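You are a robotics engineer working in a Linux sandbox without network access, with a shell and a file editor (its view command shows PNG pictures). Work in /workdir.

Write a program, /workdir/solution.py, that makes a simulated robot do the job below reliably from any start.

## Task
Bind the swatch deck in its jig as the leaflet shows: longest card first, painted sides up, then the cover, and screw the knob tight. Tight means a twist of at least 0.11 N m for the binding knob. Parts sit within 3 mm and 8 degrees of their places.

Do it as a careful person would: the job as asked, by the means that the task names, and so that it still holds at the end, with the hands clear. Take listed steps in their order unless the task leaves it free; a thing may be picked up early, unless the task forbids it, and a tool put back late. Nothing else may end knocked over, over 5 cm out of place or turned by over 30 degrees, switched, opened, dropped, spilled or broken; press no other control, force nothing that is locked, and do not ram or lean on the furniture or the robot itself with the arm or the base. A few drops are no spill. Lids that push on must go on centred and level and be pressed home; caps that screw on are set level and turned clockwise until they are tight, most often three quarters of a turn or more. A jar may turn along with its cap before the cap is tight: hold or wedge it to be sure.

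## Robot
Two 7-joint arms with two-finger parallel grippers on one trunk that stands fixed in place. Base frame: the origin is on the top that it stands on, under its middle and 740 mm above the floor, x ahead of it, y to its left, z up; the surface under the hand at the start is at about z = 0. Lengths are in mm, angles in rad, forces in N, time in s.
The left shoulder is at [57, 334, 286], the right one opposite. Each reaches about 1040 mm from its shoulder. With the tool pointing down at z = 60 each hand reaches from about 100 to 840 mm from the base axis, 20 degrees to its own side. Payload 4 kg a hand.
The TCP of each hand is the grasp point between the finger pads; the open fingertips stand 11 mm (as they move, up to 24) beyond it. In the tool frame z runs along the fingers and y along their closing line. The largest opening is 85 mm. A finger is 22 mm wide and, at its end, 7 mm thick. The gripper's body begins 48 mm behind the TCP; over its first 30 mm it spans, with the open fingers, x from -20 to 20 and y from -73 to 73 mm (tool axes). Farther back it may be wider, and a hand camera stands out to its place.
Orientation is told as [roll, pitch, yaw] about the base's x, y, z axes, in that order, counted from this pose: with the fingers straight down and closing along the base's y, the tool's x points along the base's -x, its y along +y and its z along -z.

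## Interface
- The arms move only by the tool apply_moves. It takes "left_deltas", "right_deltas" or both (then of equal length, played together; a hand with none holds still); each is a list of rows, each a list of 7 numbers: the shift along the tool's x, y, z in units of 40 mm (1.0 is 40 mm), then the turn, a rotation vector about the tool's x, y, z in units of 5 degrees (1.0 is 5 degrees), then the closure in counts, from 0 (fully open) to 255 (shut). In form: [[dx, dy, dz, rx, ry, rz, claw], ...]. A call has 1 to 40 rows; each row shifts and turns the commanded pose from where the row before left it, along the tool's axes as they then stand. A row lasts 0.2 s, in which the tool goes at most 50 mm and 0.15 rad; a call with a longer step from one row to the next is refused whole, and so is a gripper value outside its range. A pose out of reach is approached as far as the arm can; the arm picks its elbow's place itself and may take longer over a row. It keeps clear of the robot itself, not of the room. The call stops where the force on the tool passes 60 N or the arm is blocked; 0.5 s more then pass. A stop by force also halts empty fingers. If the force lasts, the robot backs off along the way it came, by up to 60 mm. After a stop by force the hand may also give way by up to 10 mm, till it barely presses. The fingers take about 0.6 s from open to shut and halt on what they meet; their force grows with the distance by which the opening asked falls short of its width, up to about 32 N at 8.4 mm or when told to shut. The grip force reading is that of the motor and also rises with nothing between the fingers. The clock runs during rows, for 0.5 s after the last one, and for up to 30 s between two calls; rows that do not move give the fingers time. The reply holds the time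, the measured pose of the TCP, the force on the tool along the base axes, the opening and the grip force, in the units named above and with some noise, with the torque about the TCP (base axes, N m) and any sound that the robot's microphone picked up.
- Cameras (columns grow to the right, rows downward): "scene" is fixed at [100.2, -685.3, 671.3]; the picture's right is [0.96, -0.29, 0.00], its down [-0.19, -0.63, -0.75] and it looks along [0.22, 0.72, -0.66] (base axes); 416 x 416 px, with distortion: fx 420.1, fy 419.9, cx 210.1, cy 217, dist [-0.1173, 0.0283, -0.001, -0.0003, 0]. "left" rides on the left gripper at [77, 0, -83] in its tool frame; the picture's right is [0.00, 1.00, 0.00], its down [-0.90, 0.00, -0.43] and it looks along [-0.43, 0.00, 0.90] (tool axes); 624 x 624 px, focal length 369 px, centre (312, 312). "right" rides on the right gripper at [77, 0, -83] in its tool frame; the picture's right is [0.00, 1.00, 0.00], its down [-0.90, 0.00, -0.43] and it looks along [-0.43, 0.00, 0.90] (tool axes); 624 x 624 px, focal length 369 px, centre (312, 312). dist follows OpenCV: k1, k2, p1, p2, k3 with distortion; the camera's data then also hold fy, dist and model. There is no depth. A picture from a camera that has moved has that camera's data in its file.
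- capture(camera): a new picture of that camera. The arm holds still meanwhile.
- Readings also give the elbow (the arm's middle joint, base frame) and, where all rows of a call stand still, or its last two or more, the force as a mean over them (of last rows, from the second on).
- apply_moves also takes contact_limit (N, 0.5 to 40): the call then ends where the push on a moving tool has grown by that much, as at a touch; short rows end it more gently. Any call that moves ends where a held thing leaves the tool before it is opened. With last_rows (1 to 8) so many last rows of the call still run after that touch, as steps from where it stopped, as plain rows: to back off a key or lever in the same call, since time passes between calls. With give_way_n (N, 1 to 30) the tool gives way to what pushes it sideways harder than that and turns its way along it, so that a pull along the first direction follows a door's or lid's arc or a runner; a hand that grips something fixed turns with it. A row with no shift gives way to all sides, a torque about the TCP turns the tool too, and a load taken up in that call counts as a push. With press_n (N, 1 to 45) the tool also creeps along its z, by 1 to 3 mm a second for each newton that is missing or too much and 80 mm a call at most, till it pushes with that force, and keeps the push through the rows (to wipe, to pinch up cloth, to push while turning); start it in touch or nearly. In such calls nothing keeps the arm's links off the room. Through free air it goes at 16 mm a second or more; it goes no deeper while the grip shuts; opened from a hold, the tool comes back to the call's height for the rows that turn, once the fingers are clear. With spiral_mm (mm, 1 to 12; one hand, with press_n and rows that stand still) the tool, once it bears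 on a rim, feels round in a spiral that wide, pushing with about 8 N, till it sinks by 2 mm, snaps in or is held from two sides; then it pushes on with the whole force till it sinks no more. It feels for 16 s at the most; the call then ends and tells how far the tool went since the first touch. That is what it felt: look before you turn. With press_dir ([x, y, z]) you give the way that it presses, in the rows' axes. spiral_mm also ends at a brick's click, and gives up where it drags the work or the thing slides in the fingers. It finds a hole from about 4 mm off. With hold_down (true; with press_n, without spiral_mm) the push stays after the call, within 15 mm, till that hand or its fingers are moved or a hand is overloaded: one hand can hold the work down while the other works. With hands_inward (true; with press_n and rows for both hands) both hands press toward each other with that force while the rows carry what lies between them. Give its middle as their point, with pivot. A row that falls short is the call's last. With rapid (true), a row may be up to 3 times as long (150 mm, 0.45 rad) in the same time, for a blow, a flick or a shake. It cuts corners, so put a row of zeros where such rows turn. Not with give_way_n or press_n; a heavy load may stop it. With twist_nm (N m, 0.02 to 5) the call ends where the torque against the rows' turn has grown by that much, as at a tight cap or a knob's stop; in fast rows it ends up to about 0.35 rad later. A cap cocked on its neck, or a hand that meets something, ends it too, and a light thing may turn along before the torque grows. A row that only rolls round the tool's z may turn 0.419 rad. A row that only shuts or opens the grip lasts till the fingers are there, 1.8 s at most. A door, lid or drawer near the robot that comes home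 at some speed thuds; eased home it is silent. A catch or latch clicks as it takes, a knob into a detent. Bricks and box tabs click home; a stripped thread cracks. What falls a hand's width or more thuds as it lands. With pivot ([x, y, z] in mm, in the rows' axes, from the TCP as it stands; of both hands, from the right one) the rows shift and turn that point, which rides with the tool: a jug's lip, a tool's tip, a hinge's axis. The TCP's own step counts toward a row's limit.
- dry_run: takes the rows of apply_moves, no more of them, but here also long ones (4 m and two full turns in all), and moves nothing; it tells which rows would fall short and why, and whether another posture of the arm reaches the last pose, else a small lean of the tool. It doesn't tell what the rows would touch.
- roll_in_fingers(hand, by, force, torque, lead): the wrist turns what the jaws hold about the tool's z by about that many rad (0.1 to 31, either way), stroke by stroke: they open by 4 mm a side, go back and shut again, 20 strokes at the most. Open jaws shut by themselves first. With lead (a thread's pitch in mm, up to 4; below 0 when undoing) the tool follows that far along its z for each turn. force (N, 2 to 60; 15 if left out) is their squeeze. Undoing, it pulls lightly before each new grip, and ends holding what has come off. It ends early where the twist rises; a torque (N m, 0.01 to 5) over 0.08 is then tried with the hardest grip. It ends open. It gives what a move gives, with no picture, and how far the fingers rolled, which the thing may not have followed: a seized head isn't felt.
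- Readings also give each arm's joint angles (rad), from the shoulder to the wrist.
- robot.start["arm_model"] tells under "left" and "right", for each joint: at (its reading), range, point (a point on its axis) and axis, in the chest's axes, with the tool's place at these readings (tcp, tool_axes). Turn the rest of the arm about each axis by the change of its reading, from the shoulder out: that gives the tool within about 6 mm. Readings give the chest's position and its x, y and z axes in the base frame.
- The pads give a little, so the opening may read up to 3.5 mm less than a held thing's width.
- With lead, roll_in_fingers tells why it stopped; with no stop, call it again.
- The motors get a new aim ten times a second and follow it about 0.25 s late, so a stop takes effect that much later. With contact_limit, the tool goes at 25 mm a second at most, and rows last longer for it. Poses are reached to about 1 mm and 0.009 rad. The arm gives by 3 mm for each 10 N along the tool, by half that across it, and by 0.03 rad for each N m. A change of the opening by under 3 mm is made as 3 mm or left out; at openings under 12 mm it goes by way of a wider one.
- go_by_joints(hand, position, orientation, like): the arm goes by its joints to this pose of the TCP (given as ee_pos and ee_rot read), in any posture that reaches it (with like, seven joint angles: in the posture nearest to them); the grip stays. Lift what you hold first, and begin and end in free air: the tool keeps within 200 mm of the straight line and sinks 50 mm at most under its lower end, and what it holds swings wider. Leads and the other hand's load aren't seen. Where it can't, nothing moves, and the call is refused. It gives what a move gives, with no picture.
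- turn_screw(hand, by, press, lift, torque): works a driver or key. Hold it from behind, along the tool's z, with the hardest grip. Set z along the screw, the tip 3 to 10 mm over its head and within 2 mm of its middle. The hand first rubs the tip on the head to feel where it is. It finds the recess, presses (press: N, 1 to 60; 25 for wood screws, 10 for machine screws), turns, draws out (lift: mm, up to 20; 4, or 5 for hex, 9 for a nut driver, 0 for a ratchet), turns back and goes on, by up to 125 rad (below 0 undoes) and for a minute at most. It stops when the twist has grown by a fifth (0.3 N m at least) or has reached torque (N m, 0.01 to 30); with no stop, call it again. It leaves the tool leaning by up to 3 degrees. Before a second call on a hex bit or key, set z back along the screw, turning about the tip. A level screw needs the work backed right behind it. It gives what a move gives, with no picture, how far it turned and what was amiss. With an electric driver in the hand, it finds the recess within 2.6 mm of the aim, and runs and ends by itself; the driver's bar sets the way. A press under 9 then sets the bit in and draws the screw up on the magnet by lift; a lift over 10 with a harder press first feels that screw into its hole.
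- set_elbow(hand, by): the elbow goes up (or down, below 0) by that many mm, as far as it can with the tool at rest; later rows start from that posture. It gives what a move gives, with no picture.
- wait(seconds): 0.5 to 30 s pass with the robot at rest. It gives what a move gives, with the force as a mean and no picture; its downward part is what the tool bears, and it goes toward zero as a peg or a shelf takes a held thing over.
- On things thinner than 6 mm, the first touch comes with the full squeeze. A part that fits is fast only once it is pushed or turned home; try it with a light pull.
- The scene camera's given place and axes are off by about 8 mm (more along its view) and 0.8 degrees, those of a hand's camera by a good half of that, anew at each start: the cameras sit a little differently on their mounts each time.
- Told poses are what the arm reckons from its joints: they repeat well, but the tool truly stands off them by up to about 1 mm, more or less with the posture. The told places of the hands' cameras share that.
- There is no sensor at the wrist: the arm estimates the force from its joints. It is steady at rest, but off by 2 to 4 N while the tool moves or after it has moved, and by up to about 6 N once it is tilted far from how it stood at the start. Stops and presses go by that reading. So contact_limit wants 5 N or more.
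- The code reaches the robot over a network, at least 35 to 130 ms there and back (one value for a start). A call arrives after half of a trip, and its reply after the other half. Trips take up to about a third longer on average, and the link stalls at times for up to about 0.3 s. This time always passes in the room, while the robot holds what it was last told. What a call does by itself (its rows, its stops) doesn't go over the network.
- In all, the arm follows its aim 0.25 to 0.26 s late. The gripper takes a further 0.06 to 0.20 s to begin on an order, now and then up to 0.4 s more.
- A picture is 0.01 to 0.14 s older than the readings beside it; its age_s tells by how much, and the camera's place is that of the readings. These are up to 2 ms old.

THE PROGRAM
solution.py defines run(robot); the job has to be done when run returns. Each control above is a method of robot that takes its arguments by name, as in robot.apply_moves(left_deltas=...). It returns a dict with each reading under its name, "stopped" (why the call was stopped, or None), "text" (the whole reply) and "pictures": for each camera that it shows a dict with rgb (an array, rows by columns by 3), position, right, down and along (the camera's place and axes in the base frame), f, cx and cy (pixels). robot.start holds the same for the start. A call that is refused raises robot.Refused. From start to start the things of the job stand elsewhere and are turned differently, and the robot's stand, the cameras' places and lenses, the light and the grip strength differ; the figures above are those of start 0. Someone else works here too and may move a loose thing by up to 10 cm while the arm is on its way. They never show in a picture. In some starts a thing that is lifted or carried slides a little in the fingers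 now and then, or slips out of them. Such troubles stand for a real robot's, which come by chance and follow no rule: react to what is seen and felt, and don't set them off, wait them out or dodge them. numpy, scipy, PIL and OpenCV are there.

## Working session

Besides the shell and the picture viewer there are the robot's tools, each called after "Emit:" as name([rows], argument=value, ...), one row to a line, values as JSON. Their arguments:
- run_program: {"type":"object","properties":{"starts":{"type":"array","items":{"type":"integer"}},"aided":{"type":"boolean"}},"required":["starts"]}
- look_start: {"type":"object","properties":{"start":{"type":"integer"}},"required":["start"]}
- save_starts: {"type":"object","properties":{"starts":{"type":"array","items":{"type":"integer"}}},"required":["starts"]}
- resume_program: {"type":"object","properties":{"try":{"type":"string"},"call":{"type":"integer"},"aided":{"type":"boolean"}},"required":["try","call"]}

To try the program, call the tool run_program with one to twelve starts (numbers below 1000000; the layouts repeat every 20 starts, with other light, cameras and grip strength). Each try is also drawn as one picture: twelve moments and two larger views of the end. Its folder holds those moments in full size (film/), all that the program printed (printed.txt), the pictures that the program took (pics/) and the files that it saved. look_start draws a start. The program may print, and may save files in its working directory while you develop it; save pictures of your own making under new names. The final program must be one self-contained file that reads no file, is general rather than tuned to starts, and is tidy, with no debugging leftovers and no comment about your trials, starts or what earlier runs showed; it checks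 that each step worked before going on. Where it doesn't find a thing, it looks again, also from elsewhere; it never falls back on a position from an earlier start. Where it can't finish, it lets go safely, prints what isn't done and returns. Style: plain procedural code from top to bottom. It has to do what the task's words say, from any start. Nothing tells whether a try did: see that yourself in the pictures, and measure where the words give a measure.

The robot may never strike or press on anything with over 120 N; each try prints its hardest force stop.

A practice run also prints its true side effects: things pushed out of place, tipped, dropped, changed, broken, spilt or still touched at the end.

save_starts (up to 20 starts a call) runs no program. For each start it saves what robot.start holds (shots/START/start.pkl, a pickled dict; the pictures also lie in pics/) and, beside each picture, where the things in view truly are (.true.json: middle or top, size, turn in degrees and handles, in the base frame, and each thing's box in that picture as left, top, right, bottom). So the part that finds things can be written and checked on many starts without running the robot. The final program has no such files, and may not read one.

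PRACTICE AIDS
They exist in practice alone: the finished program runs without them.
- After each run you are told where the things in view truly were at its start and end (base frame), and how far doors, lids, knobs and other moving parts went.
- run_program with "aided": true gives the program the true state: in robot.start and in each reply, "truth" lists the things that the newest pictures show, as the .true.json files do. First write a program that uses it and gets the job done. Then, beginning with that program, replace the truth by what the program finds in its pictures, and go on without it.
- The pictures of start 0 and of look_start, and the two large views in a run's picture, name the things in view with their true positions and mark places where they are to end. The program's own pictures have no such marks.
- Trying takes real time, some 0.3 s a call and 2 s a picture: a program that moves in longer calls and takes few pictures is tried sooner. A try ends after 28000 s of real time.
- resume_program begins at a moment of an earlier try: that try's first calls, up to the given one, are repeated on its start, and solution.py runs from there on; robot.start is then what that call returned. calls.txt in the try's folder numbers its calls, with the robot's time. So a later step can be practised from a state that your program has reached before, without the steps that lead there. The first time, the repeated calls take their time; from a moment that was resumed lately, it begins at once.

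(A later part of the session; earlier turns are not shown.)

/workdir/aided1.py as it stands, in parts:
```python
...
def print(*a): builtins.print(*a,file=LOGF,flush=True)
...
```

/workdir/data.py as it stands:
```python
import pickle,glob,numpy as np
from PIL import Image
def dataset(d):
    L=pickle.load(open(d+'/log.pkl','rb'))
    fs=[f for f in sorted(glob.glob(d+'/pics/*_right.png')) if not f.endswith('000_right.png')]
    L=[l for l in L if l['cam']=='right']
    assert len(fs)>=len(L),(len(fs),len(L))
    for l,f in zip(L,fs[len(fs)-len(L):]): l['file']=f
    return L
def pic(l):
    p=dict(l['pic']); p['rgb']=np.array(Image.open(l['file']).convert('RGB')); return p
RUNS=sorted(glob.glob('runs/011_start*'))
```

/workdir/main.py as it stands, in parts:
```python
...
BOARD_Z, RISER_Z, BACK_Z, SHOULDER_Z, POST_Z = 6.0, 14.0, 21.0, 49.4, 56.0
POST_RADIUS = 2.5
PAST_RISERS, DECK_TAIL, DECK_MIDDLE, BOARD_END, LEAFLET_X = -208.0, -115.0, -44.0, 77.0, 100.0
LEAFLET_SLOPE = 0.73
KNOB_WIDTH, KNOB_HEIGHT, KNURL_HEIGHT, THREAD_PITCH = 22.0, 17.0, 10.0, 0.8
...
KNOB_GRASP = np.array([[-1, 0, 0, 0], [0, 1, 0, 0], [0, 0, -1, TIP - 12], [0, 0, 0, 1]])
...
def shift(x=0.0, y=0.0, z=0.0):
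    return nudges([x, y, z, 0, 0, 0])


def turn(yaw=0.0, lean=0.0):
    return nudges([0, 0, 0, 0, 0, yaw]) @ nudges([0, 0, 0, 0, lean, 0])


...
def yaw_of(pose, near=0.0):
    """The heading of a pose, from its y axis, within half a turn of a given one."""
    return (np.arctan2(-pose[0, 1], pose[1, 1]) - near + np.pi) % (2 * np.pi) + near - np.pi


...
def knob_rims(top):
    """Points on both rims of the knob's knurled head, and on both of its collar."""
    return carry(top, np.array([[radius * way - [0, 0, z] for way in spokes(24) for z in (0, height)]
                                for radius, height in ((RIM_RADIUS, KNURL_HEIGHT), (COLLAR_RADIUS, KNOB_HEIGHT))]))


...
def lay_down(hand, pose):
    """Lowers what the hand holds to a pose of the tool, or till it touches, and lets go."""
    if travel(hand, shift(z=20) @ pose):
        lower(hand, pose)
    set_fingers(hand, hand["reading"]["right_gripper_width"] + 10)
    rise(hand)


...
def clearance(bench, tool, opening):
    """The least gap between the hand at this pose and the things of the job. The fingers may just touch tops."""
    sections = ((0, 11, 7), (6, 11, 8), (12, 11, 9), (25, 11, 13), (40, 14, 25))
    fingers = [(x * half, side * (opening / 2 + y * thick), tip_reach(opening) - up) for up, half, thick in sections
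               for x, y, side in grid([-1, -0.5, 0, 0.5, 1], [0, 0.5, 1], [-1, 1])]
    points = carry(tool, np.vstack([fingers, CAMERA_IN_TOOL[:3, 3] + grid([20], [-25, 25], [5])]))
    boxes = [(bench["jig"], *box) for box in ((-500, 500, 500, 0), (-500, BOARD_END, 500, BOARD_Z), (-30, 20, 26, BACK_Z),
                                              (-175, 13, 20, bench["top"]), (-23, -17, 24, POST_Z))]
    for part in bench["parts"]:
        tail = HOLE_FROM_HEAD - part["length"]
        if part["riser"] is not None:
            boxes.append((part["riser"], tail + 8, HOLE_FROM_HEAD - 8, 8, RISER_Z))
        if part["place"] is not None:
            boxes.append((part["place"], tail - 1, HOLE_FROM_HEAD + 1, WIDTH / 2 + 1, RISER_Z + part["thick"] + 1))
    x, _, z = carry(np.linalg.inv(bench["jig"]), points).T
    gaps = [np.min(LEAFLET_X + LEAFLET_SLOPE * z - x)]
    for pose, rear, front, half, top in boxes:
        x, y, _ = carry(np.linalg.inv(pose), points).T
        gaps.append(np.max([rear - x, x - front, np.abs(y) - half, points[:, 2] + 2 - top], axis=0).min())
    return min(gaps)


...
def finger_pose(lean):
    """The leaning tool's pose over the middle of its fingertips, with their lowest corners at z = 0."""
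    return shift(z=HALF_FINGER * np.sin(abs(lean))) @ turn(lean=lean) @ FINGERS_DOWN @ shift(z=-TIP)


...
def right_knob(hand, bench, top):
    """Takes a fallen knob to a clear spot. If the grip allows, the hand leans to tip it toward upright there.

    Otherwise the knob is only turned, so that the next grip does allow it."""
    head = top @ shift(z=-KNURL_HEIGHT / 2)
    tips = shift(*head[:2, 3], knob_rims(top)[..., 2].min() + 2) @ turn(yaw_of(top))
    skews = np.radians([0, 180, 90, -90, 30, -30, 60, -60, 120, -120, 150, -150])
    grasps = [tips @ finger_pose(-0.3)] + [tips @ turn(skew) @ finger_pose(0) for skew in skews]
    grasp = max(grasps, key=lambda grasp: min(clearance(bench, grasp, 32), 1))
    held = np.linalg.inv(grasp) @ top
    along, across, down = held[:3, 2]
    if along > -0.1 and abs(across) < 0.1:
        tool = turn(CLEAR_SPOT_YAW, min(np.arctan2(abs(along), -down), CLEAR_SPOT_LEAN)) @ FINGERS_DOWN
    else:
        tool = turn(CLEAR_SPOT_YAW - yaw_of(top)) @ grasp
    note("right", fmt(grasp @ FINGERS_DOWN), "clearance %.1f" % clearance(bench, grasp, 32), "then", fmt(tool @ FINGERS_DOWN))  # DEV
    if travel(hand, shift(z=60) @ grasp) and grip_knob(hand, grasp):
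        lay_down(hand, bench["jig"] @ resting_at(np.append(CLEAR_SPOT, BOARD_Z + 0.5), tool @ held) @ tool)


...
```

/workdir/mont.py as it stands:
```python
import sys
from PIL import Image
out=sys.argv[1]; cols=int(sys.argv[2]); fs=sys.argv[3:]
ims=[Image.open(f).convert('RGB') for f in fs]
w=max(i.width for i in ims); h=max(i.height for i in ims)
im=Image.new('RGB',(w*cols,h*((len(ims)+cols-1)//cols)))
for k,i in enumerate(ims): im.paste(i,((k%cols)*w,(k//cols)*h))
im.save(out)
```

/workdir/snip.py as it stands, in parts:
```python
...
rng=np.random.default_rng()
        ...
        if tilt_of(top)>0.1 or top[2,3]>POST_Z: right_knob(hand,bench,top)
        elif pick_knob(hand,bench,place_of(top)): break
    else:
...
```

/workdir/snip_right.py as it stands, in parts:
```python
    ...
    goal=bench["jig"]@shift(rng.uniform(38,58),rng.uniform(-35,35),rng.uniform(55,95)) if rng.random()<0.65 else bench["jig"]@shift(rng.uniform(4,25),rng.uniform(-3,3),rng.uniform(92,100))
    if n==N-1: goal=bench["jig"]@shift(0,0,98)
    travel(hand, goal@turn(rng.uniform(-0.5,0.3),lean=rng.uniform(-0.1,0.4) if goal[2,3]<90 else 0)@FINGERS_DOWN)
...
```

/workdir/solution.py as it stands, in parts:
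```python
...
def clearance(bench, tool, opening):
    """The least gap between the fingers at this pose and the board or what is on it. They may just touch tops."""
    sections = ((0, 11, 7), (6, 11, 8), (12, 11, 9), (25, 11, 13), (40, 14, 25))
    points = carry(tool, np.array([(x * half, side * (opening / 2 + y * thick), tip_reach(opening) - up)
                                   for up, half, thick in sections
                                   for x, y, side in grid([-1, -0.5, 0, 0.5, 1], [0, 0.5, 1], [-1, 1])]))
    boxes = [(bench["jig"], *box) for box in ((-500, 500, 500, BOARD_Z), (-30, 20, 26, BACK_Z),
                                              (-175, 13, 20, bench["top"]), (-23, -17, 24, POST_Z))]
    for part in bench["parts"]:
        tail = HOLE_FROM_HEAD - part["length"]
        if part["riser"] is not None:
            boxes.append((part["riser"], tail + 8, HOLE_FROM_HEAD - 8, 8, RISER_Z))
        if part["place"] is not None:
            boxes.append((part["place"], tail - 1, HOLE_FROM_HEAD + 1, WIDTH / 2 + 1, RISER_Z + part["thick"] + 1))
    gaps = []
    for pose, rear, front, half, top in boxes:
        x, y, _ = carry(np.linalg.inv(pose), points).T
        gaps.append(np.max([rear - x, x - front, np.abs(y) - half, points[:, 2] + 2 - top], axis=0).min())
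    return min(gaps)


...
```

```bash
cd /workdir && grep -v "  pic" runs/094_start138/log.txt | cut -c1-270 | head -50; F=$(ls runs/094_start138/pics/*_right.png | tail -6); python3 mont.py /tmp/m.png 3 $F
```

```text
disc [427.24 -23.58  17.5 ] rpy [-0.  0. -0.] share 0.59 marks 0.124 TRUE [428.0, -25.0, 15.0] yaw -49.0 tilt 180 z [6.0, 23.0]
FALLEN tilt 180 yaw 0 [427.4  -23.34  14.5 ] score 561 TRUE [428.0, -25.0, 15.0] yaw -49.0 tilt 180 z [6.0, 23.0]
right [420.6  -23.34  33.22] rpy [  0.   -17.19   0.  ] clearance 3.7 then [0. 0. 0.] rpy [   0.   63. -100.]
grip 21.6
   MOVE [ 426.24 -103.56   48.58] rpy [ -0.    63.   -99.84] err [57.24 -8.71  9.87] [ 331.36 -455.67 -780.57] [-1.2, -1.0, 1.1] stopped in row 11 (right hand): the held thing left the tool; the commanded pose is now the measured one
disc [424.43 -35.82  17.99] rpy [-0.  0.  0.] share 0.59 marks 0.120 TRUE [426.0, -37.0, 15.0] yaw -84.0 tilt 180 z [6.0, 23.0]
FALLEN tilt 180 yaw 0 [424.73 -35.59  14.5 ] score 562 TRUE [426.0, -37.0, 15.0] yaw -84.0 tilt 180 z [6.0, 23.0]
right [417.94 -35.59  33.22] rpy [  0.   -17.19   0.  ] clearance 3.7 then [0. 0. 0.] rpy [   0.   63. -100.]
grip 21.6
FALLEN tilt 90 yaw -98 [433.3  -87.16  16.9 ] score 753 TRUE [434.0, -89.0, 17.0] yaw 170.0 tilt 90 z [3.0, 30.0]
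right [434.64 -76.95  33.22] rpy [  0.   -17.19 -97.5 ] clearance 3.7 then [0. 0. 0.] rpy [   0.   63. -100.]
grip 21.2
disc [429.74 -84.07  23.04] rpy [0. 0. 0.] share 0.99 marks 0.004 TRUE [430.0, -85.0, 15.0] yaw -175.0 tilt 0 z [6.0, 23.0]
disc [429.27 -83.9   22.64] rpy [ 0.   -0.    0.02] share 0.91 marks 0.005 TRUE [430.0, -85.0, 15.0] yaw -175.0 tilt 0 z [6.0, 23.0]
knob grasp [429.75 -84.07  34.  ] rpy [0. 0. 0.] clearance 6.872139571715628
grip 21.6
==== drop 0
disc [421.14 -43.9   23.25] rpy [-0. -0. -0.] share 1.00 marks 0.004 TRUE [422.0, -45.0, 15.0] yaw 165.0 tilt 0 z [6.0, 23.0]
disc [420.61 -44.09  23.32] rpy [-0.   -0.   -0.01] share 0.92 marks 0.005 TRUE [422.0, -45.0, 15.0] yaw 165.0 tilt 0 z [6.0, 23.0]
knob grasp [421.19 -43.88  34.  ] rpy [0. 0. 0.] clearance 6.872139571715628
grip 21.2
==== drop 1
FALLEN tilt 90 yaw -83 [405.77 -57.64  16.9 ] score 764 TRUE [407.0, -59.0, 17.0] yaw 5.0 tilt 90 z [2.0, 32.0]
right [405.31 -54.17  31.  ] rpy [0.  0.  7.5] clearance -3.2 then [ 370.27 -173.54   31.  ] rpy [  0.   0. -10.]
   MOVE [405.31 -54.17  31.  ] rpy [0.  0.  7.5] err [ 0.41 -0.68 -9.7 ] [ 0.   0.  -4.1] [-1.2, -0.8, 0.6] stopped in row 11 (right hand): the force on the tool changed by as much as was asked; the commanded pose now lies on the row's line, as far along as the tool got
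FALLEN tilt 90 yaw -83 [405.52 -58.    16.9 ] score 768 TRUE [407.0, -59.0, 17.0] yaw 5.0 tilt 90 z [2.0, 32.0]
right [405.06 -54.53  31.  ] rpy [0.  0.  7.5] clearance -3.5 then [ 369.91 -173.81   31.  ] rpy [  0.   0. -10.]
   MOVE [405.06 -54.53  31.  ] rpy [0.  0.  7.5] err [ 0.37  0.69 -9.9 ] [ 2.   3.  -0.1] [0.5, -1.1, 1.5] stopped in row 10 (right hand): the force on the tool changed by as much as was asked; the commanded pose now lies on the row's line, as far along as the tool got
FALLEN tilt 90 yaw -83 [405.7  -57.88  16.9 ] score 758 TRUE [407.0, -59.0, 17.0] yaw 5.0 tilt 90 z [2.0, 32.0]
right [405.24 -54.41  31.  ] rpy [0.  0.  7.5] clearance -3.3 then [ 370.12 -173.75   31.  ] rpy [  0.   0. -10.]
   MOVE [405.24 -54.41  31.  ] rpy [0.  0.  7.5] err [ 0.23 -0.66 -9.8 ] [-2.   2.  -0.1] [-1.0, -1.3, -0.9] stopped in row 11 (right hand): the force on the tool changed by as much as was asked; the commanded pose now lies on the row's line, as far along as the tool go
FALLEN tilt 90 yaw -83 [405.47 -57.71  16.9 ] score 757 TRUE [407.0, -59.0, 17.0] yaw 5.0 tilt 90 z [2.0, 32.0]
right [405.01 -54.24  31.  ] rpy [0.  0.  7.5] clearance -3.5 then [ 369.95 -173.52   31.  ] rpy [  0.   0. -10.]
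   MOVE [405.01 -54.24  31.  ] rpy [0.  0.  7.5] err [-0.38 -0.11 -9.8 ] [-2.   2.   1.9] [0.0, 0.1, 1.7] stopped in row 11 (right hand): the force on the tool changed by as much as was asked; the commanded pose now lies on the row's line, as far along as the tool got
FALLEN tilt 90 yaw -83 [405.54 -57.85  16.9 ] score 757 TRUE [407.0, -59.0, 17.0] yaw 5.0 tilt 90 z [2.0, 32.0]
right [405.08 -54.38  31.  ] rpy [0.  0.  7.5] clearance -3.5 then [ 369.98 -173.67   31.  ] rpy [  0.   0. -10.]
   MOVE [405.08 -54.38  31.  ] rpy [0.  0.  7.5] err [  0.74   0.38 -10.  ] [ 2.  -1.  -0.1] [0.6, -1.2, 0.8] stopped in row 10 (right hand): the force on the tool changed by as much as was asked; the commanded pose now lies on the row's line, as far along as the tool g
FALLEN tilt 90 yaw -83 [405.59 -57.8   16.9 ] score 769 TRUE [407.0, -59.0, 17.0] yaw 5.0 tilt 90 z [2.0, 32.0]
right [405.13 -54.33  31.  ] rpy [0.  0.  7.5] clearance -3.4 then [ 370.04 -173.64   31.  ] rpy [  0.   0. -10.]
   MOVE [405.13 -54.33  31.  ] rpy [0.  0.  7.5] err [-0.26 -0.1  -9.9 ] [-2.   5.  -0.1] [-0.8, -1.3, 1.5] stopped in row 10 (right hand): the force on the tool changed by as much as was asked; the commanded pose now lies on the row's line, as far along as the tool got
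FALLEN tilt 90 yaw -83 [405.33 -57.87  16.9 ] score 765 TRUE [407.0, -59.0, 17.0] yaw 5.0 tilt 90 z [2.0, 32.0]
right [404.88 -54.4   31.  ] rpy [0.  0.  7.5] clearance -3.7 then [ 369.78 -173.63   31.  ] rpy [  0.   0. -10.]
   MOVE [404.88 -54.4   31.  ] rpy [0.  0.  7.5] err [ 0.44 -0.45 -9.6 ] [ 0.   0.  -2.1] [0.3, 0.0, 2.8] stopped in row 10 (right hand): the force on the tool changed by as much as was asked; the commanded pose now lies on the row's line, as far along as the tool got
FALLEN tilt 90 yaw -83 [405.65 -57.78  16.9 ] score 768 TRUE [407.0, -59.0, 17.0] yaw 5.0 tilt 90 z [2.0, 32.0]
right [405.19 -54.31  31.  ] rpy [0.  0.  7.5] clearance -3.4 then [ 370.1  -173.64   31.  ] rpy [  0.   0. -10.]
   MOVE [405.19 -54.31  31.  ] rpy [0.  0.  7.5] err [ 0.54  1.19 -9.8 ] [ 0.   2.  -3.1] [0.2, -0.1, 1.3] stopped in row 10 (right hand): the force on the tool changed by as much as was asked; the commanded pose now lies on the row's line, as far along as the tool got
```

View /tmp/m.png

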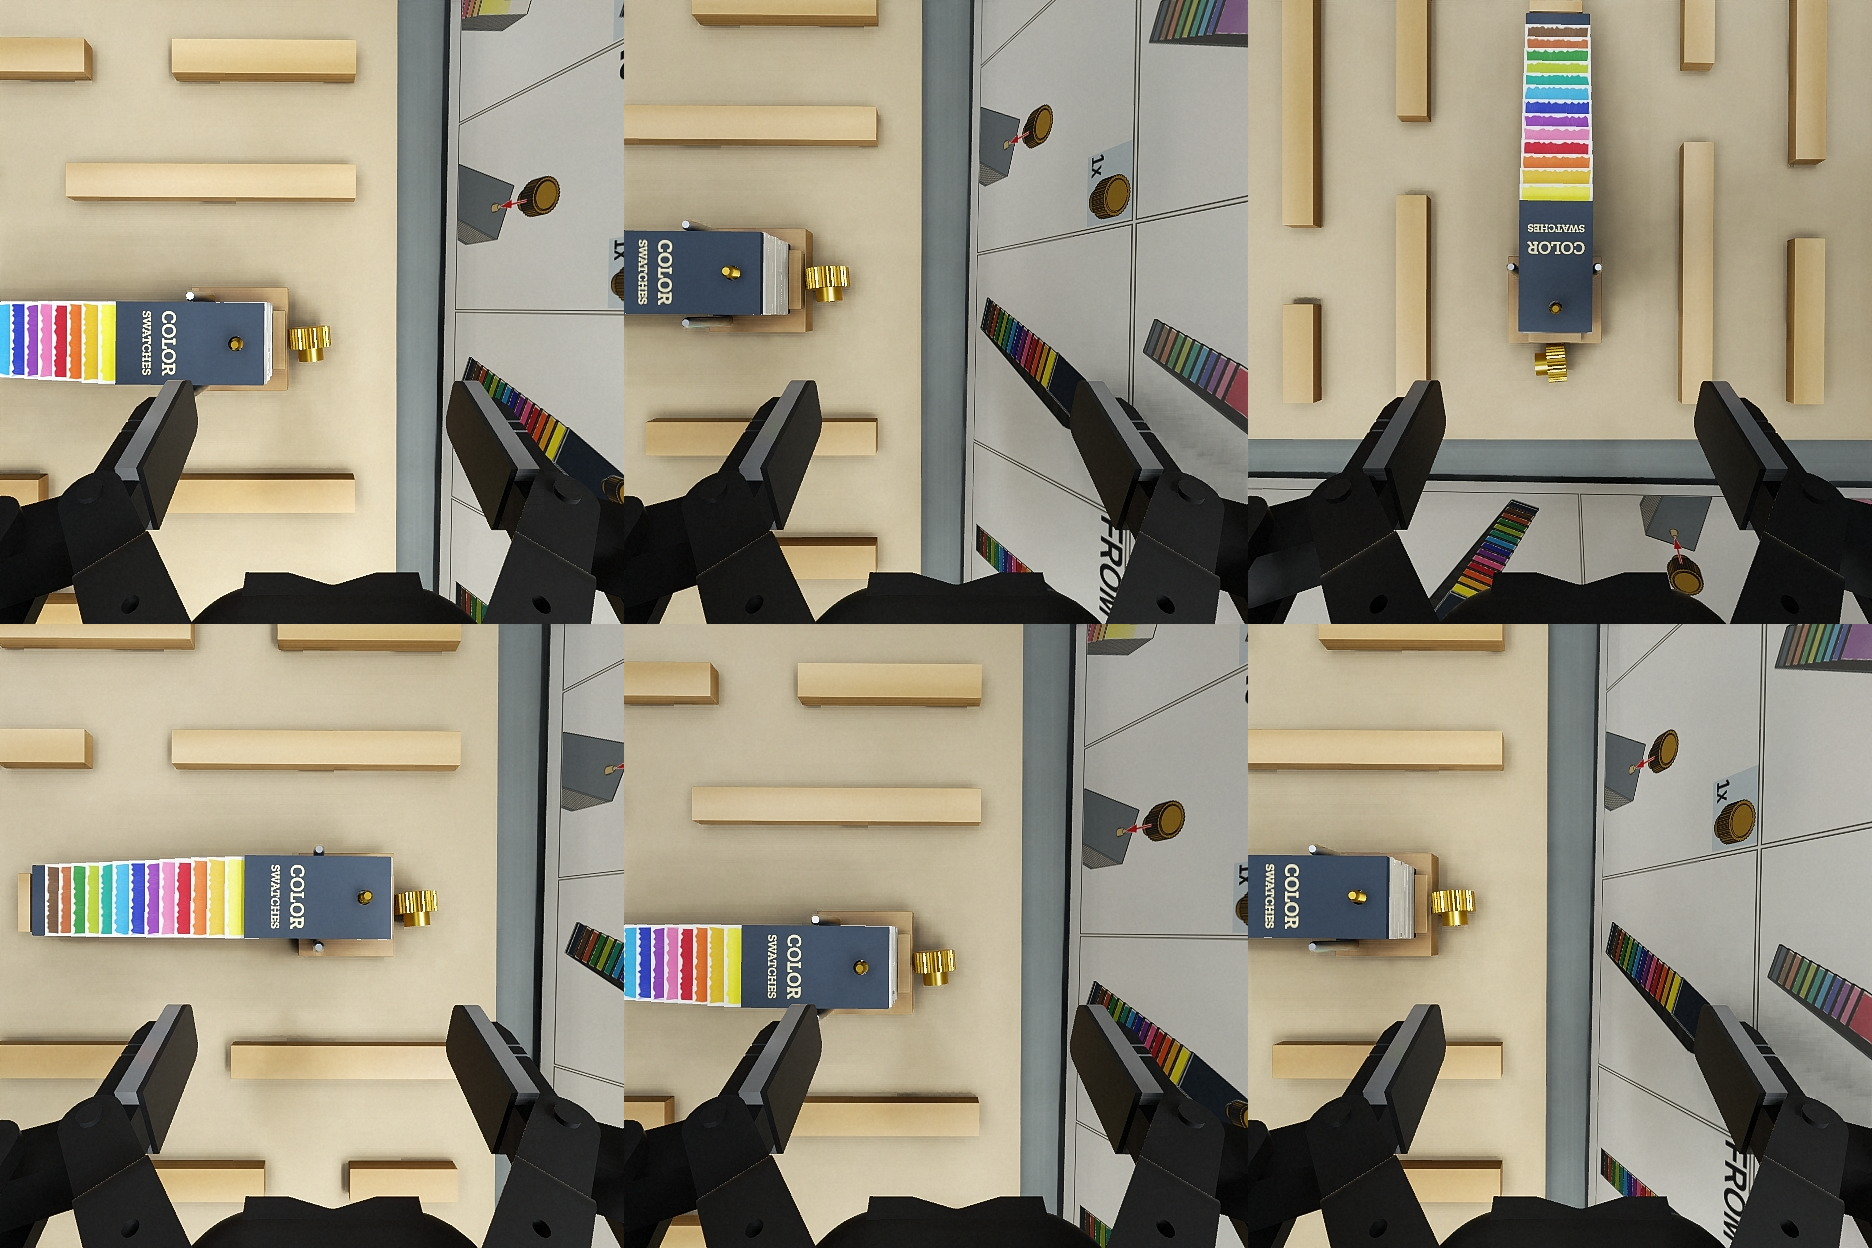

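```bash
cd /workdir && python3 - <<'E'
s=open('main.py').read()
def rep(a,b):
    global s
    assert s.count(a)==1,(s.count(a),a)
    s=s.replace(a,b)
a=s.index('    skews = np.radians([0, 180'); b=s.index('    grasp = max(grasps, key=lambda grasp: min(clearance(bench, grasp, 32), 1))')
s=s[:a]+'''    ways = [(0, -0.3)] + [(skew, 0) for skew in np.radians([0, 180, 90, -90, 30, -30, 60, -60, 120, -120, 150, -150])]
    grasps = [tips @ turn(skew) @ shift(aside) @ finger_pose(lean) for skew, lean in ways for aside in (0, -5, 5)]
'''+s[b:]
open('main.py','w').write(s)
E
sed 's/\bN\b/7/g' snip_right.py > snip.py; python3 mktest.py 089_start138 knob snip.py; tail -2 runs/094_start138/calls.txt
```

```text
call ['384']
626 835.9 s apply_moves
627 837.0 s apply_moves
```

Emit:
resume_program(try="094_start138", call=627, aided=true)

```text
start 138: the program ran to its end; ended at 1014 s after 117 calls; force stops 1, the hardest at 67 N; side effects: none; picture: runs/095_start138/film.png
truly, at the start (base frame, mm): umber swatch card middle [354.0, 27.0, 15.0], turned -90.0 degrees; sienna swatch card middle [254.0, -207.0, 15.0], turned -90.0 degrees; sap swatch card middle [362.0, -339.0, 15.0], turned -90.0 degrees; leaf swatch card middle [366.0, 159.0, 15.0], turned -90.0 degrees; viridian swatch card middle [370.0, -141.0, 15.0], turned -90.0 degrees; cerulean swatch card middle [374.0, -273.0, 15.0], turned -90.0 degrees; ultramarine swatch card middle [234.0, 93.0, 15.0], turned -90.0 degrees; violet swatch card middle [382.0, 93.0, 15.0], turned -90.0 degrees; rose swatch card middle [226.0, -273.0, 15.0], turned -90.0 degrees; alizarin swatch card middle [222.0, -141.0, 15.0], turned -90.0 degrees; burnt orange swatch card middle [218.0, 159.0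, 15.0], turned -90.0 degrees; gold swatch card middle [214.0, -339.0, 15.0], turned -90.0 degrees; lemon swatch card middle [402.0, -207.0, 15.0], turned -90.0 degrees; deck cover middle [207.0, 27.0, 16.0], turned -90.0 degrees; binding knob middle [420.0, -76.0, 15.0], turned -13.0 degrees; swatch leaflet middle [577.0, -43.0, 133.0], turned -91.0 degrees
truly, at the end (base frame, mm): umber swatch card middle [296.0, -49.0, 23.0], turned -88.0 degrees; sienna swatch card middle [301.0, -51.0, 25.0], turned -87.0 degrees; sap swatch card middle [305.0, -50.0, 27.0], turned -87.0 degrees; leaf swatch card middle [309.0, -50.0, 29.0], turned -87.0 degrees; viridian swatch card middle [313.0, -50.0, 31.0], turned -87.0 degrees; cerulean swatch card middle [316.0, -50.0, 32.0], turned -87.0 degrees; ultramarine swatch card middle [321.0, -50.0, 34.0], turned -87.0 degrees; violet swatch card middle [325.0, -49.0, 36.0], turned -87.0 degrees; rose swatch card middle [329.0, -49.0, 38.0], turned -87.0 degrees; alizarin swatch card middle [333.0, -49.0, 40.0], turned -87.0 degrees; burnt orange swatch card middle [337.0, -49.0, 42.0], turned -87.0 degrees; gold swatch card middle [341.0, -48.0, 44.0], turned -87.0 degrees; lemon swatch card middle [345.0, -48.0, 46.0], turned -87.0 degrees; deck cover middle [349.0, -48.0, 48.0], turned -87.0 degrees; binding knob middle [406.0, -33.0, 15.0], turned -145.0 degrees; deck back middle [293.0, -48.0, 37.0], turned -89.0 degrees
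0 ([68, -35, 17], 90, 90) ([54, -35, 15], 0, 0)
1 FAILED [([31, 22, 15], 0, 0), ([31, 22, 15], 0, 0), ([31, 22, 15], 0, 0), ([31, 22, 15], 0, 0), ([31, 22, 15], 0, 0), ([31, 22, 15], 0, 0), ([31, 22, 15], 0, 0), ([31, 22, 15], 0, 0)]
```

```bash
cd /workdir && grep -v "  pic" runs/095_start138/log.txt | cut -c1-330 | head -32; python3 mont.py /tmp/m.png 4 runs/095_start138/film/0[0-7]*.png; ls runs/095_start138/film; python3 - <<'E'
from PIL import Image
import glob
fs=sorted(glob.glob('/workdir/runs/095_start138/film/*.png'))[:6]
m=Image.new('RGB',(1500,1000))
for i,f in enumerate(fs):
    a=Image.open(f); w,h=a.size; m.paste(a.resize((500,500)),(500*(i%3),500*(i//3)))
m.save('/tmp/m.png')
E
```

```text
FALLEN tilt 90 yaw -135 [441.39 -88.07  16.9 ] score 693 TRUE [443.0, -90.0, 17.0] yaw 138.0 tilt 90 z [2.0, 33.0]
right [443.86 -85.59  31.  ] rpy [   0.    0. -135.] clearance 3.7 then [0. 0. 0.] rpy [   0.   63. -100.]
grip 22.0
disc [428.09 -88.43  23.27] rpy [-0.  0.  0.] share 1.00 marks 0.005 TRUE [429.0, -90.0, 15.0] yaw -153.0 tilt 0 z [6.0, 23.0]
disc [427.48 -88.75  23.51] rpy [-0.   -0.   -0.01] share 0.88 marks 0.004 TRUE [429.0, -90.0, 15.0] yaw -153.0 tilt 0 z [6.0, 23.0]
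knob grasp [428.16 -88.48  34.  ] rpy [0. 0. 0.] clearance 6.872139571715628
grip 22.0
==== drop 0
disc [405.51 -32.04  22.58] rpy [ 0.  0. -0.] share 1.00 marks 0.008 TRUE [406.0, -33.0, 15.0] yaw -145.0 tilt 0 z [6.0, 23.0]
disc [405.49 -32.38  23.17] rpy [-0.  0. -0.] share 1.00 marks 0.002 TRUE [406.0, -33.0, 15.0] yaw -145.0 tilt 0 z [6.0, 23.0]
knob grasp [405.45 -32.09  34.  ] rpy [ 0.  0. 30.] clearance 6.379035236507789
   MOVE [405.56 -32.34  34.  ] rpy [ 0.  0. 30.] err [ 0.86  0.42 -6.7 ] [-4.99  7.01 -3.38] [-1.4, -0.1, 2.8] stopped in row 10 (right hand): the force on the tool changed by as much as was asked; the commanded pose now lies on the row's line, as far along as the tool got
disc [405.52 -32.07  23.31] rpy [-0. -0. -0.] share 1.00 marks 0.008 TRUE [406.0, -33.0, 15.0] yaw -145.0 tilt 0 z [6.0, 23.0]
disc [405.69 -32.15  22.64] rpy [0.   0.   0.05] share 0.97 marks 0.004 TRUE [406.0, -33.0, 15.0] yaw -145.0 tilt 0 z [6.0, 23.0]
knob grasp [405.57 -32.03  34.  ] rpy [ 0.  0. 30.] clearance 6.436712401696838
   MOVE [405.54 -32.24  34.  ] rpy [ 0.  0. 30.] err [-0.53  0.78 -6.6 ] [ 2.  -4.  -1.4] [-1.4, -0.4, 1.4] stopped in row 10 (right hand): the force on the tool changed by as much as was asked; the commanded pose now lies on the row's line, as far along as the tool got
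disc [405.52 -32.2   22.98] rpy [0. 0. 0.] share 1.00 marks 0.008 TRUE [406.0, -33.0, 15.0] yaw -145.0 tilt 0 z [6.0, 23.0]
disc [405.41 -32.21  22.81] rpy [-0.  0. -0.] share 0.99 marks 0.005 TRUE [406.0, -33.0, 15.0] yaw -145.0 tilt 0 z [6.0, 23.0]
knob grasp [405.51 -32.2   34.  ] rpy [ 0.  0. 30.] clearance 6.269164423736669
   MOVE [405.32 -32.26  34.  ] rpy [ 0.  0. 30.] err [-0.53 -0.23 -6.8 ] [ 0.   2.  -0.4] [0.2, -0.9, 2.0] stopped in row 10 (right hand): the force on the tool changed by as much as was asked; the commanded pose now lies on the row's line, as far along as the tool got
disc [405.68 -31.89  22.56] rpy [0. 0. 0.] share 1.00 marks 0.009 TRUE [406.0, -33.0, 15.0] yaw -145.0 tilt 0 z [6.0, 23.0]
disc [405.47 -32.33  23.09] rpy [-0.    0.   -0.01] share 0.98 marks 0.004 TRUE [406.0, -33.0, 15.0] yaw -145.0 tilt 0 z [6.0, 23.0]
knob grasp [405.61 -31.94  34.  ] rpy [ 0.  0. 30.] clearance 6.52741226352596
   MOVE [405.51 -32.31  34.  ] rpy [ 0.  0. 30.] err [ 0.75  0.33 -6.8 ] [0.  0.  0.6] [-1.6, -0.6, 2.6] stopped in row 10 (right hand): the force on the tool changed by as much as was asked; the commanded pose now lies on the row's line, as far along as the tool got
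disc [405.66 -32.04  22.52] rpy [-0. -0. -0.] share 1.00 marks 0.008 TRUE [406.0, -33.0, 15.0] yaw -145.0 tilt 0 z [6.0, 23.0]
disc [405.29 -32.38  23.15] rpy [-0.    0.    0.02] share 0.97 marks 0.004 TRUE [406.0, -33.0, 15.0] yaw -145.0 tilt 0 z [6.0, 23.0]
knob grasp [405.59 -32.09  34.  ] rpy [ 0.  0. 30.] clearance 6.381881746078591
   MOVE [405.35 -32.34  34.  ] rpy [ 0.  0. 30.] err [ 0.15  0.25 -6.8 ] [ 0.   3.  -0.4] [-0.4, -0.6, 0.6] stopped in row 10 (right hand): the force on the tool changed by as much as was asked; the commanded pose now lies on the row's line, as far along as the tool got
disc [405.37 -32.12  23.25] rpy [ 0. -0.  0.] share 1.00 marks 0.007 TRUE [406.0, -33.0, 15.0] yaw -145.0 tilt 0 z [6.0, 23.0]
disc [405.45 -32.36  23.12] rpy [0.   0.   0.03] share 0.97 marks 0.004 TRUE [406.0, -33.0, 15.0] yaw -145.0 tilt 0 z [6.0, 23.0]
knob grasp [405.41 -32.09  34.  ] rpy [ 0.  0. 30.] clearance 6.377085800417831
   MOVE [405.51 -32.32  34.  ] rpy [ 0.  0. 30.] err [-0.41 -0.67 -6.8 ] [ 0.   0.  -3.4] [-0.5, -0.9, 2.2] stopped in row 10 (right hand): the force on the tool changed by as much as was asked; the commanded pose now lies on the row's line, as far along as the tool got
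00_481s.png
01_509s.png
02_567s.png
03_598s.png
04_630s.png
05_698s.png
06_737s.png
07_818s.png
08_864s.png
09_910s.png
10_1009s.png
11_1014s.png
```

View /tmp/m.png

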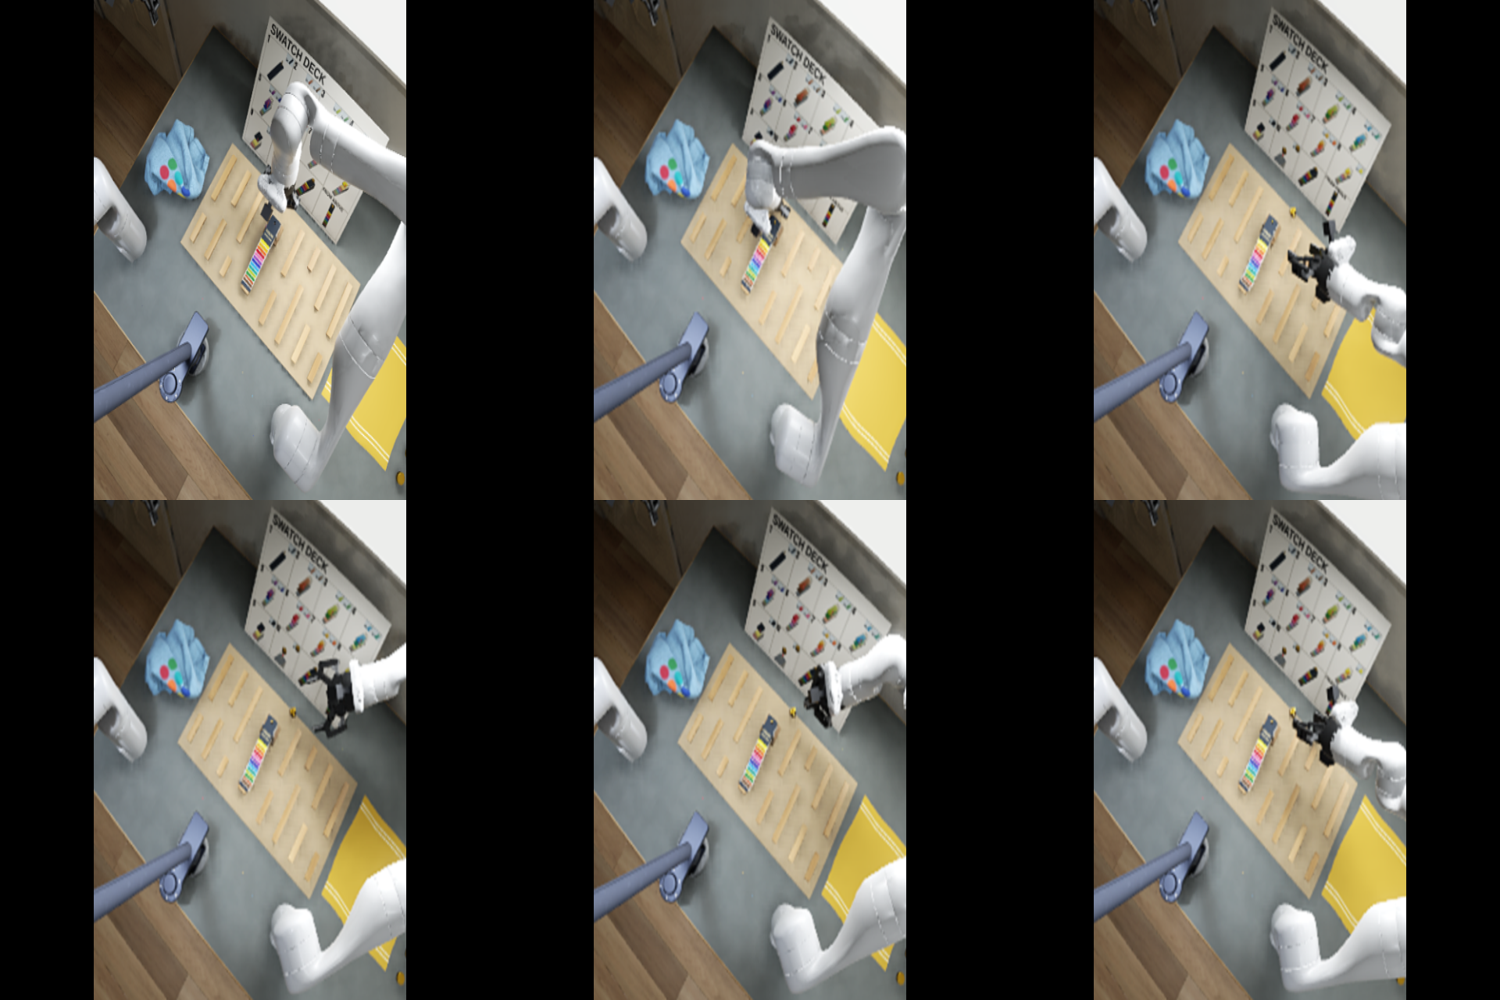

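```bash
cd /workdir && grep -v "s apply_moves$\|s wait$\|s capture$\|s dry_run$" runs/095_start138/calls.txt | cut -c1-200 | tail; sed -n '625,630p' runs/095_start138/calls.txt; grep -c "60 N\|passed" runs/095_start138/log.txt; grep MOVE runs/095_start138/log.txt | sed 's/.*stopped/stopped/' | cut -c1-100 | sort | uniq -c; head -3 runs/095_start138/log.txt | cut -c1-100
python3 - <<'E'
import sys; sys.path.insert(0,'/workdir')
from data import *
D=dataset('/workdir/runs/095_start138')
print(D[0]['truth'].get('deck back'), D[0]['truth'].get('deck cover'))
E
sed -i 's/        elif pick_knob(hand,bench,place_of(top)): break/        elif measure_post(hand,bench) or pick_knob(hand,bench,place_of(top)): break/' snip_right.py
sed 's/\bN\b/7/g' snip_right.py > snip.py; python3 mktest.py 080_start1009 knob snip.py
```

```text
2 6.6 s go_by_joints
625 835.8 s apply_moves
626 838.5 s apply_moves
627 839.6 s apply_moves
628 840.7 s wait
629 843.0 s apply_moves
630 844.1 s wait
0
      7 stopped in row 10 (right hand): the force on the tool changed by as much as was asked; the commanded
      1 stopped in row 11 (right hand): the force on the tool changed by as much as was asked; the commanded
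  pic 0 t 844.1
  pic 1 t 849.8
  pic 2 t 852.6
{'name': 'deck back', 'centre': [293.0, -48.0, 37.0], 'size': [36.0, 178.0, 38.0], 'yaw': -89.0, 'tilt': 0, 'foot_top_z': [18.0, 56.0]} {'name': 'deck cover', 'centre': [349.0, -48.0, 48.0], 'size': [36.0, 64.0, 3.0], 'yaw': -87.0, 'tilt': 0, 'foot_top_z': [47.0, 50.0]}
call ['357']
```

Emit:
resume_program(try="080_start1009", call=357, aided=true)

```text
start 1009: the program ran to its end; ended at 748 s after 262 calls; force stops 0; side effects: none; picture: runs/096_start1009/film.png
truly, at the start (base frame, mm): umber swatch card middle [354.0, 27.0, 15.0], turned -90.0 degrees; sienna swatch card middle [254.0, -207.0, 15.0], turned -90.0 degrees; sap swatch card middle [362.0, -339.0, 15.0], turned -90.0 degrees; leaf swatch card middle [366.0, 159.0, 15.0], turned -90.0 degrees; viridian swatch card middle [370.0, -141.0, 15.0], turned -90.0 degrees; cerulean swatch card middle [374.0, -273.0, 15.0], turned -90.0 degrees; ultramarine swatch card middle [234.0, 93.0, 15.0], turned -90.0 degrees; violet swatch card middle [382.0, 93.0, 15.0], turned -90.0 degrees; rose swatch card middle [226.0, -273.0, 15.0], turned -90.0 degrees; alizarin swatch card middle [222.0, -141.0, 15.0], turned -90.0 degrees; burnt orange swatch card middle [218.0, 159.0, 15.0], turned -90.0 degrees; gold swatch card middle [214.0, -339.0, 15.0], turned -90.0 degrees; lemon swatch card middle [402.0, -207.0, 15.0], turned -90.0 degrees; deck cover middle [207.0, 27.0, 16.0], turned -90.0 degrees; binding knob middle [433.0, -21.0, 15.0], turned 104.0 degrees; swatch leaflet middle [574.0, -54.0, 133.0], turned -90.0 degrees
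truly, at the end (base frame, mm): umber swatch card middle [302.0, -57.0, 23.0], turned -90.0 degrees; sienna swatch card middle [306.0, -57.0, 25.0], turned -90.0 degrees; sap swatch card middle [310.0, -57.0, 27.0], turned -90.0 degrees; leaf swatch card middle [314.0, -57.0, 29.0], turned -90.0 degrees; viridian swatch card middle [318.0, -57.0, 31.0], turned -90.0 degrees; cerulean swatch card middle [321.0, -57.0, 32.0], turned -90.0 degrees; ultramarine swatch card middle [326.0, -57.0, 34.0], turned -90.0 degrees; violet swatch card middle [330.0, -57.0, 36.0], turned -90.0 degrees; rose swatch card middle [334.0, -57.0, 38.0], turned -90.0 degrees; alizarin swatch card middle [338.0, -57.0, 40.0], turned -90.0 degrees; burnt orange swatch card middle [342.0, -57.0, 42.0], turned -90.0 degrees; gold swatch card middle [346.0, -57.0, 44.0], turned -90.0 degrees; lemon swatch card middle [351.0, -57.0, 46.0], turned -90.0 degrees; deck cover middle [354.0, -57.0, 48.0], turned -91.0 degrees; binding knob middle [468.0, -78.0, 11.0], turned -4.0 degrees; swatch leaflet middle [574.0, -54.0, 133.0], turned -90.0 degrees
0 ([58, 37, 15], 0, 0)
1 ([50, -32, 17], 90, 90) ([55, -28, 15], 0, 0)
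2 ([35, -4, 15], 180, 180) ([53, -45, 16], 55, 56) ([55, -28, 15], 0, 0)
3 FAILED [([93, -20, 11], 90, 90), ([93, -20, 11], 90, 90), ([93, -20, 11], 90, 90), ([93, -20, 11], 90, 90), ([93, -20, 11], 90, 90), ([93, -20, 11], 90, 90), ([93, -20, 11], 90, 90), ([93, -20, 11], 90, 90)]
```

```bash
cd /workdir && sed -n '/==== drop 2/,$p' runs/096_start1009/log.txt | grep -v "  pic" | cut -c1-250 | head -10; F=$(ls runs/096_start1009/pics/*_right.png | tail -3); python3 mont.py /tmp/m.png 3 $F
```

```text
==== drop 2
FALLEN tilt 90 yaw 83 [466.46 -78.19  10.9 ] score 568 TRUE [468.0, -78.0, 11.0] yaw -4.0 tilt 90 z [-4.0, 26.0]
right [461.05 -81.01  25.  ] rpy [ 0.   0.  -7.5] clearance -2.3 then [-457.08  101.04   25.  ] rpy [  0.   0. 170.]
   MOVE [461.05 -81.01  25.  ] rpy [ 0.   0.  -7.5] err [-0.45  0.07 -3.9 ] [-0.   3.   0.1] [0.5, -1.0, 3.1] stopped in row 11 (right hand): the force on the tool changed by as much as was asked; the commanded pose now lies on the row's line, as far
FALLEN tilt 90 yaw 83 [466.14 -78.43  10.9 ] score 563 TRUE [468.0, -78.0, 11.0] yaw -4.0 tilt 90 z [-4.0, 26.0]
right [460.73 -81.25  25.  ] rpy [ 0.   0.  -7.5] clearance -2.3 then [-456.75  101.27   25.  ] rpy [  0.   0. 170.]
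   MOVE [460.73 -81.25  25.  ] rpy [ 0.   0.  -7.5] err [-0.14  0.27 -4.2 ] [ 0.  -5.   0.1] [0.9, -1.2, 4.2] stopped in row 11 (right hand): the force on the tool changed by as much as was asked; the commanded pose now lies on the row's line, as far
FALLEN tilt 90 yaw 83 [466.44 -78.38  10.9 ] score 572 TRUE [468.0, -78.0, 11.0] yaw -4.0 tilt 90 z [-4.0, 26.0]
right [461.03 -81.2   25.  ] rpy [ 0.   0.  -7.5] clearance -2.3 then [-457.05  101.23   25.  ] rpy [  0.   0. 170.]
   MOVE [461.03 -81.2   25.  ] rpy [ 0.   0.  -7.5] err [ 0.3  -0.24 -4.  ] [ 0.   0.  -1.9] [-0.5, -3.5, 2.5] stopped in row 10 (right hand): the force on the tool changed by as much as was asked; the commanded pose now lies on the row's line, as fa
```

View /tmp/m.png

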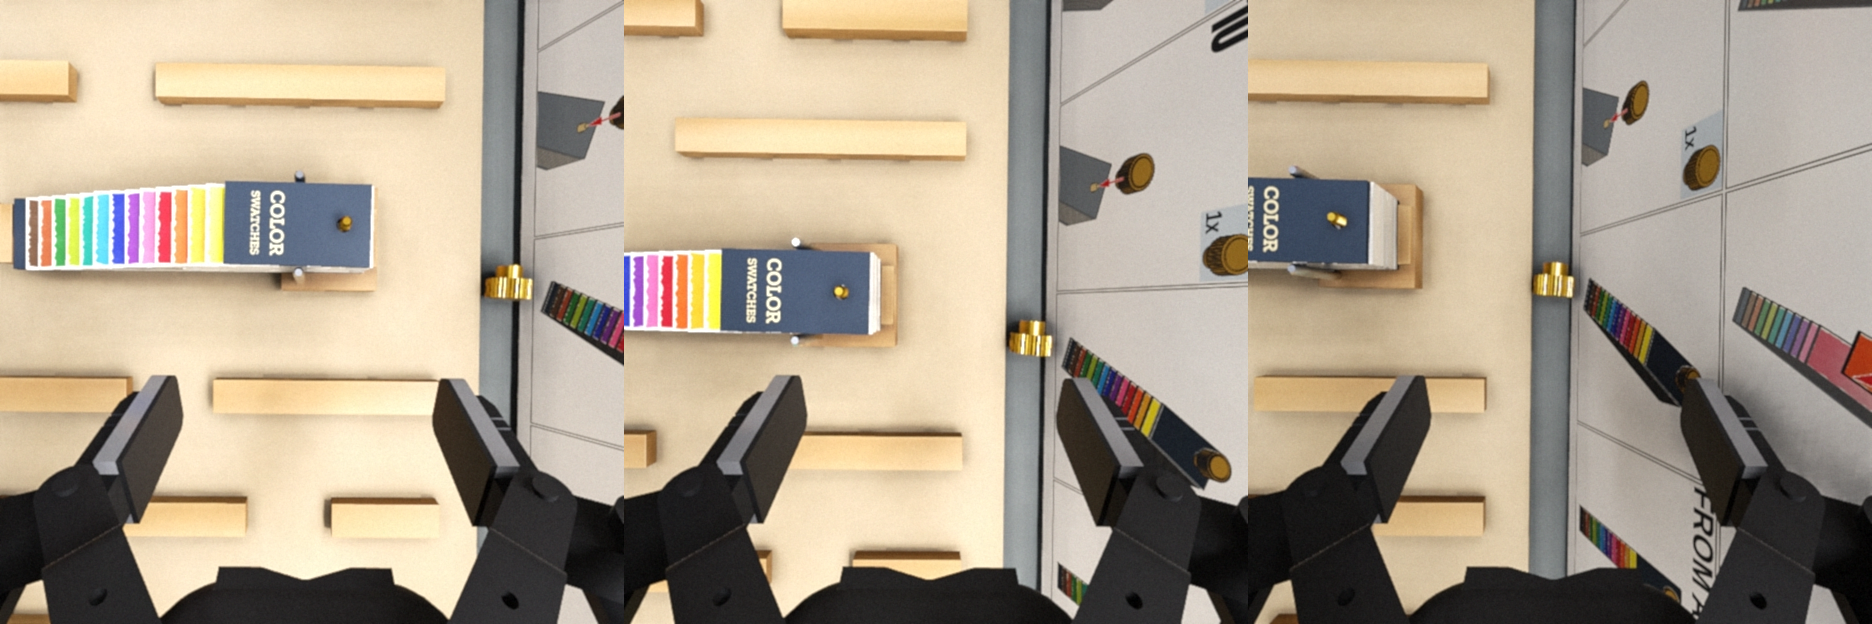

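```bash
cd /workdir && python3 - <<'E'
s=open('main.py').read()
def rep(a,b):
    global s
    assert s.count(a)==1,(s.count(a),a)
    s=s.replace(a,b)
rep('''((-500, 500, 500, 0), (-500, BOARD_END, 500, BOARD_Z), (-30, 20, 26, BACK_Z),''','''((-500, 500, 500, BOARD_Z), (-30, 20, 26, BACK_Z),''')
rep("-44.0, 77.0, 100.0","-44.0, 81.0, 101.0")
a=s.index('    head = top @ shift(z=-KNURL_HEIGHT / 2)\n    tips'); b=s.index('    grasps = [tips @ turn(skew)')
s=s[:a]+'''    head, ground = top @ shift(z=-KNURL_HEIGHT / 2), knob_rims(top)[..., 2].min()
    tips = shift(*head[:2, 3], max(ground, BOARD_Z) + 1.5) @ turn(yaw_of(top))
    ways = [(skew, 0) for skew in np.radians([0, 180, 90, -90, 30, -30, 60, -60, 120, -120, 150, -150])]
    if ground > BOARD_Z - 1:
        ways.insert(0, (0, -0.3))
'''+s[b:]
open('main.py','w').write(s)
E
python3 - <<'E'
s=open('/workdir/snip_right.py').read()
s=s.replace('''    if n==N-1: goal''','''    if n%3==0:
        lay_down(hand, bench["jig"]@shift(91,rng.uniform(-40,40),KNOB_HEIGHT+14)@turn(rng.uniform(-0.2,0.2),lean=-rng.uniform(0.4,0.9))@KNOB_GRASP); continue
    if n==N-1: goal''')
open('/workdir/snip_right2.py','w').write(s)
E
sed 's/\bN\b/8/g' snip_right2.py > snip.py; python3 mktest.py 080_start1009 knob snip.py
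```

```text
call ['357']
```

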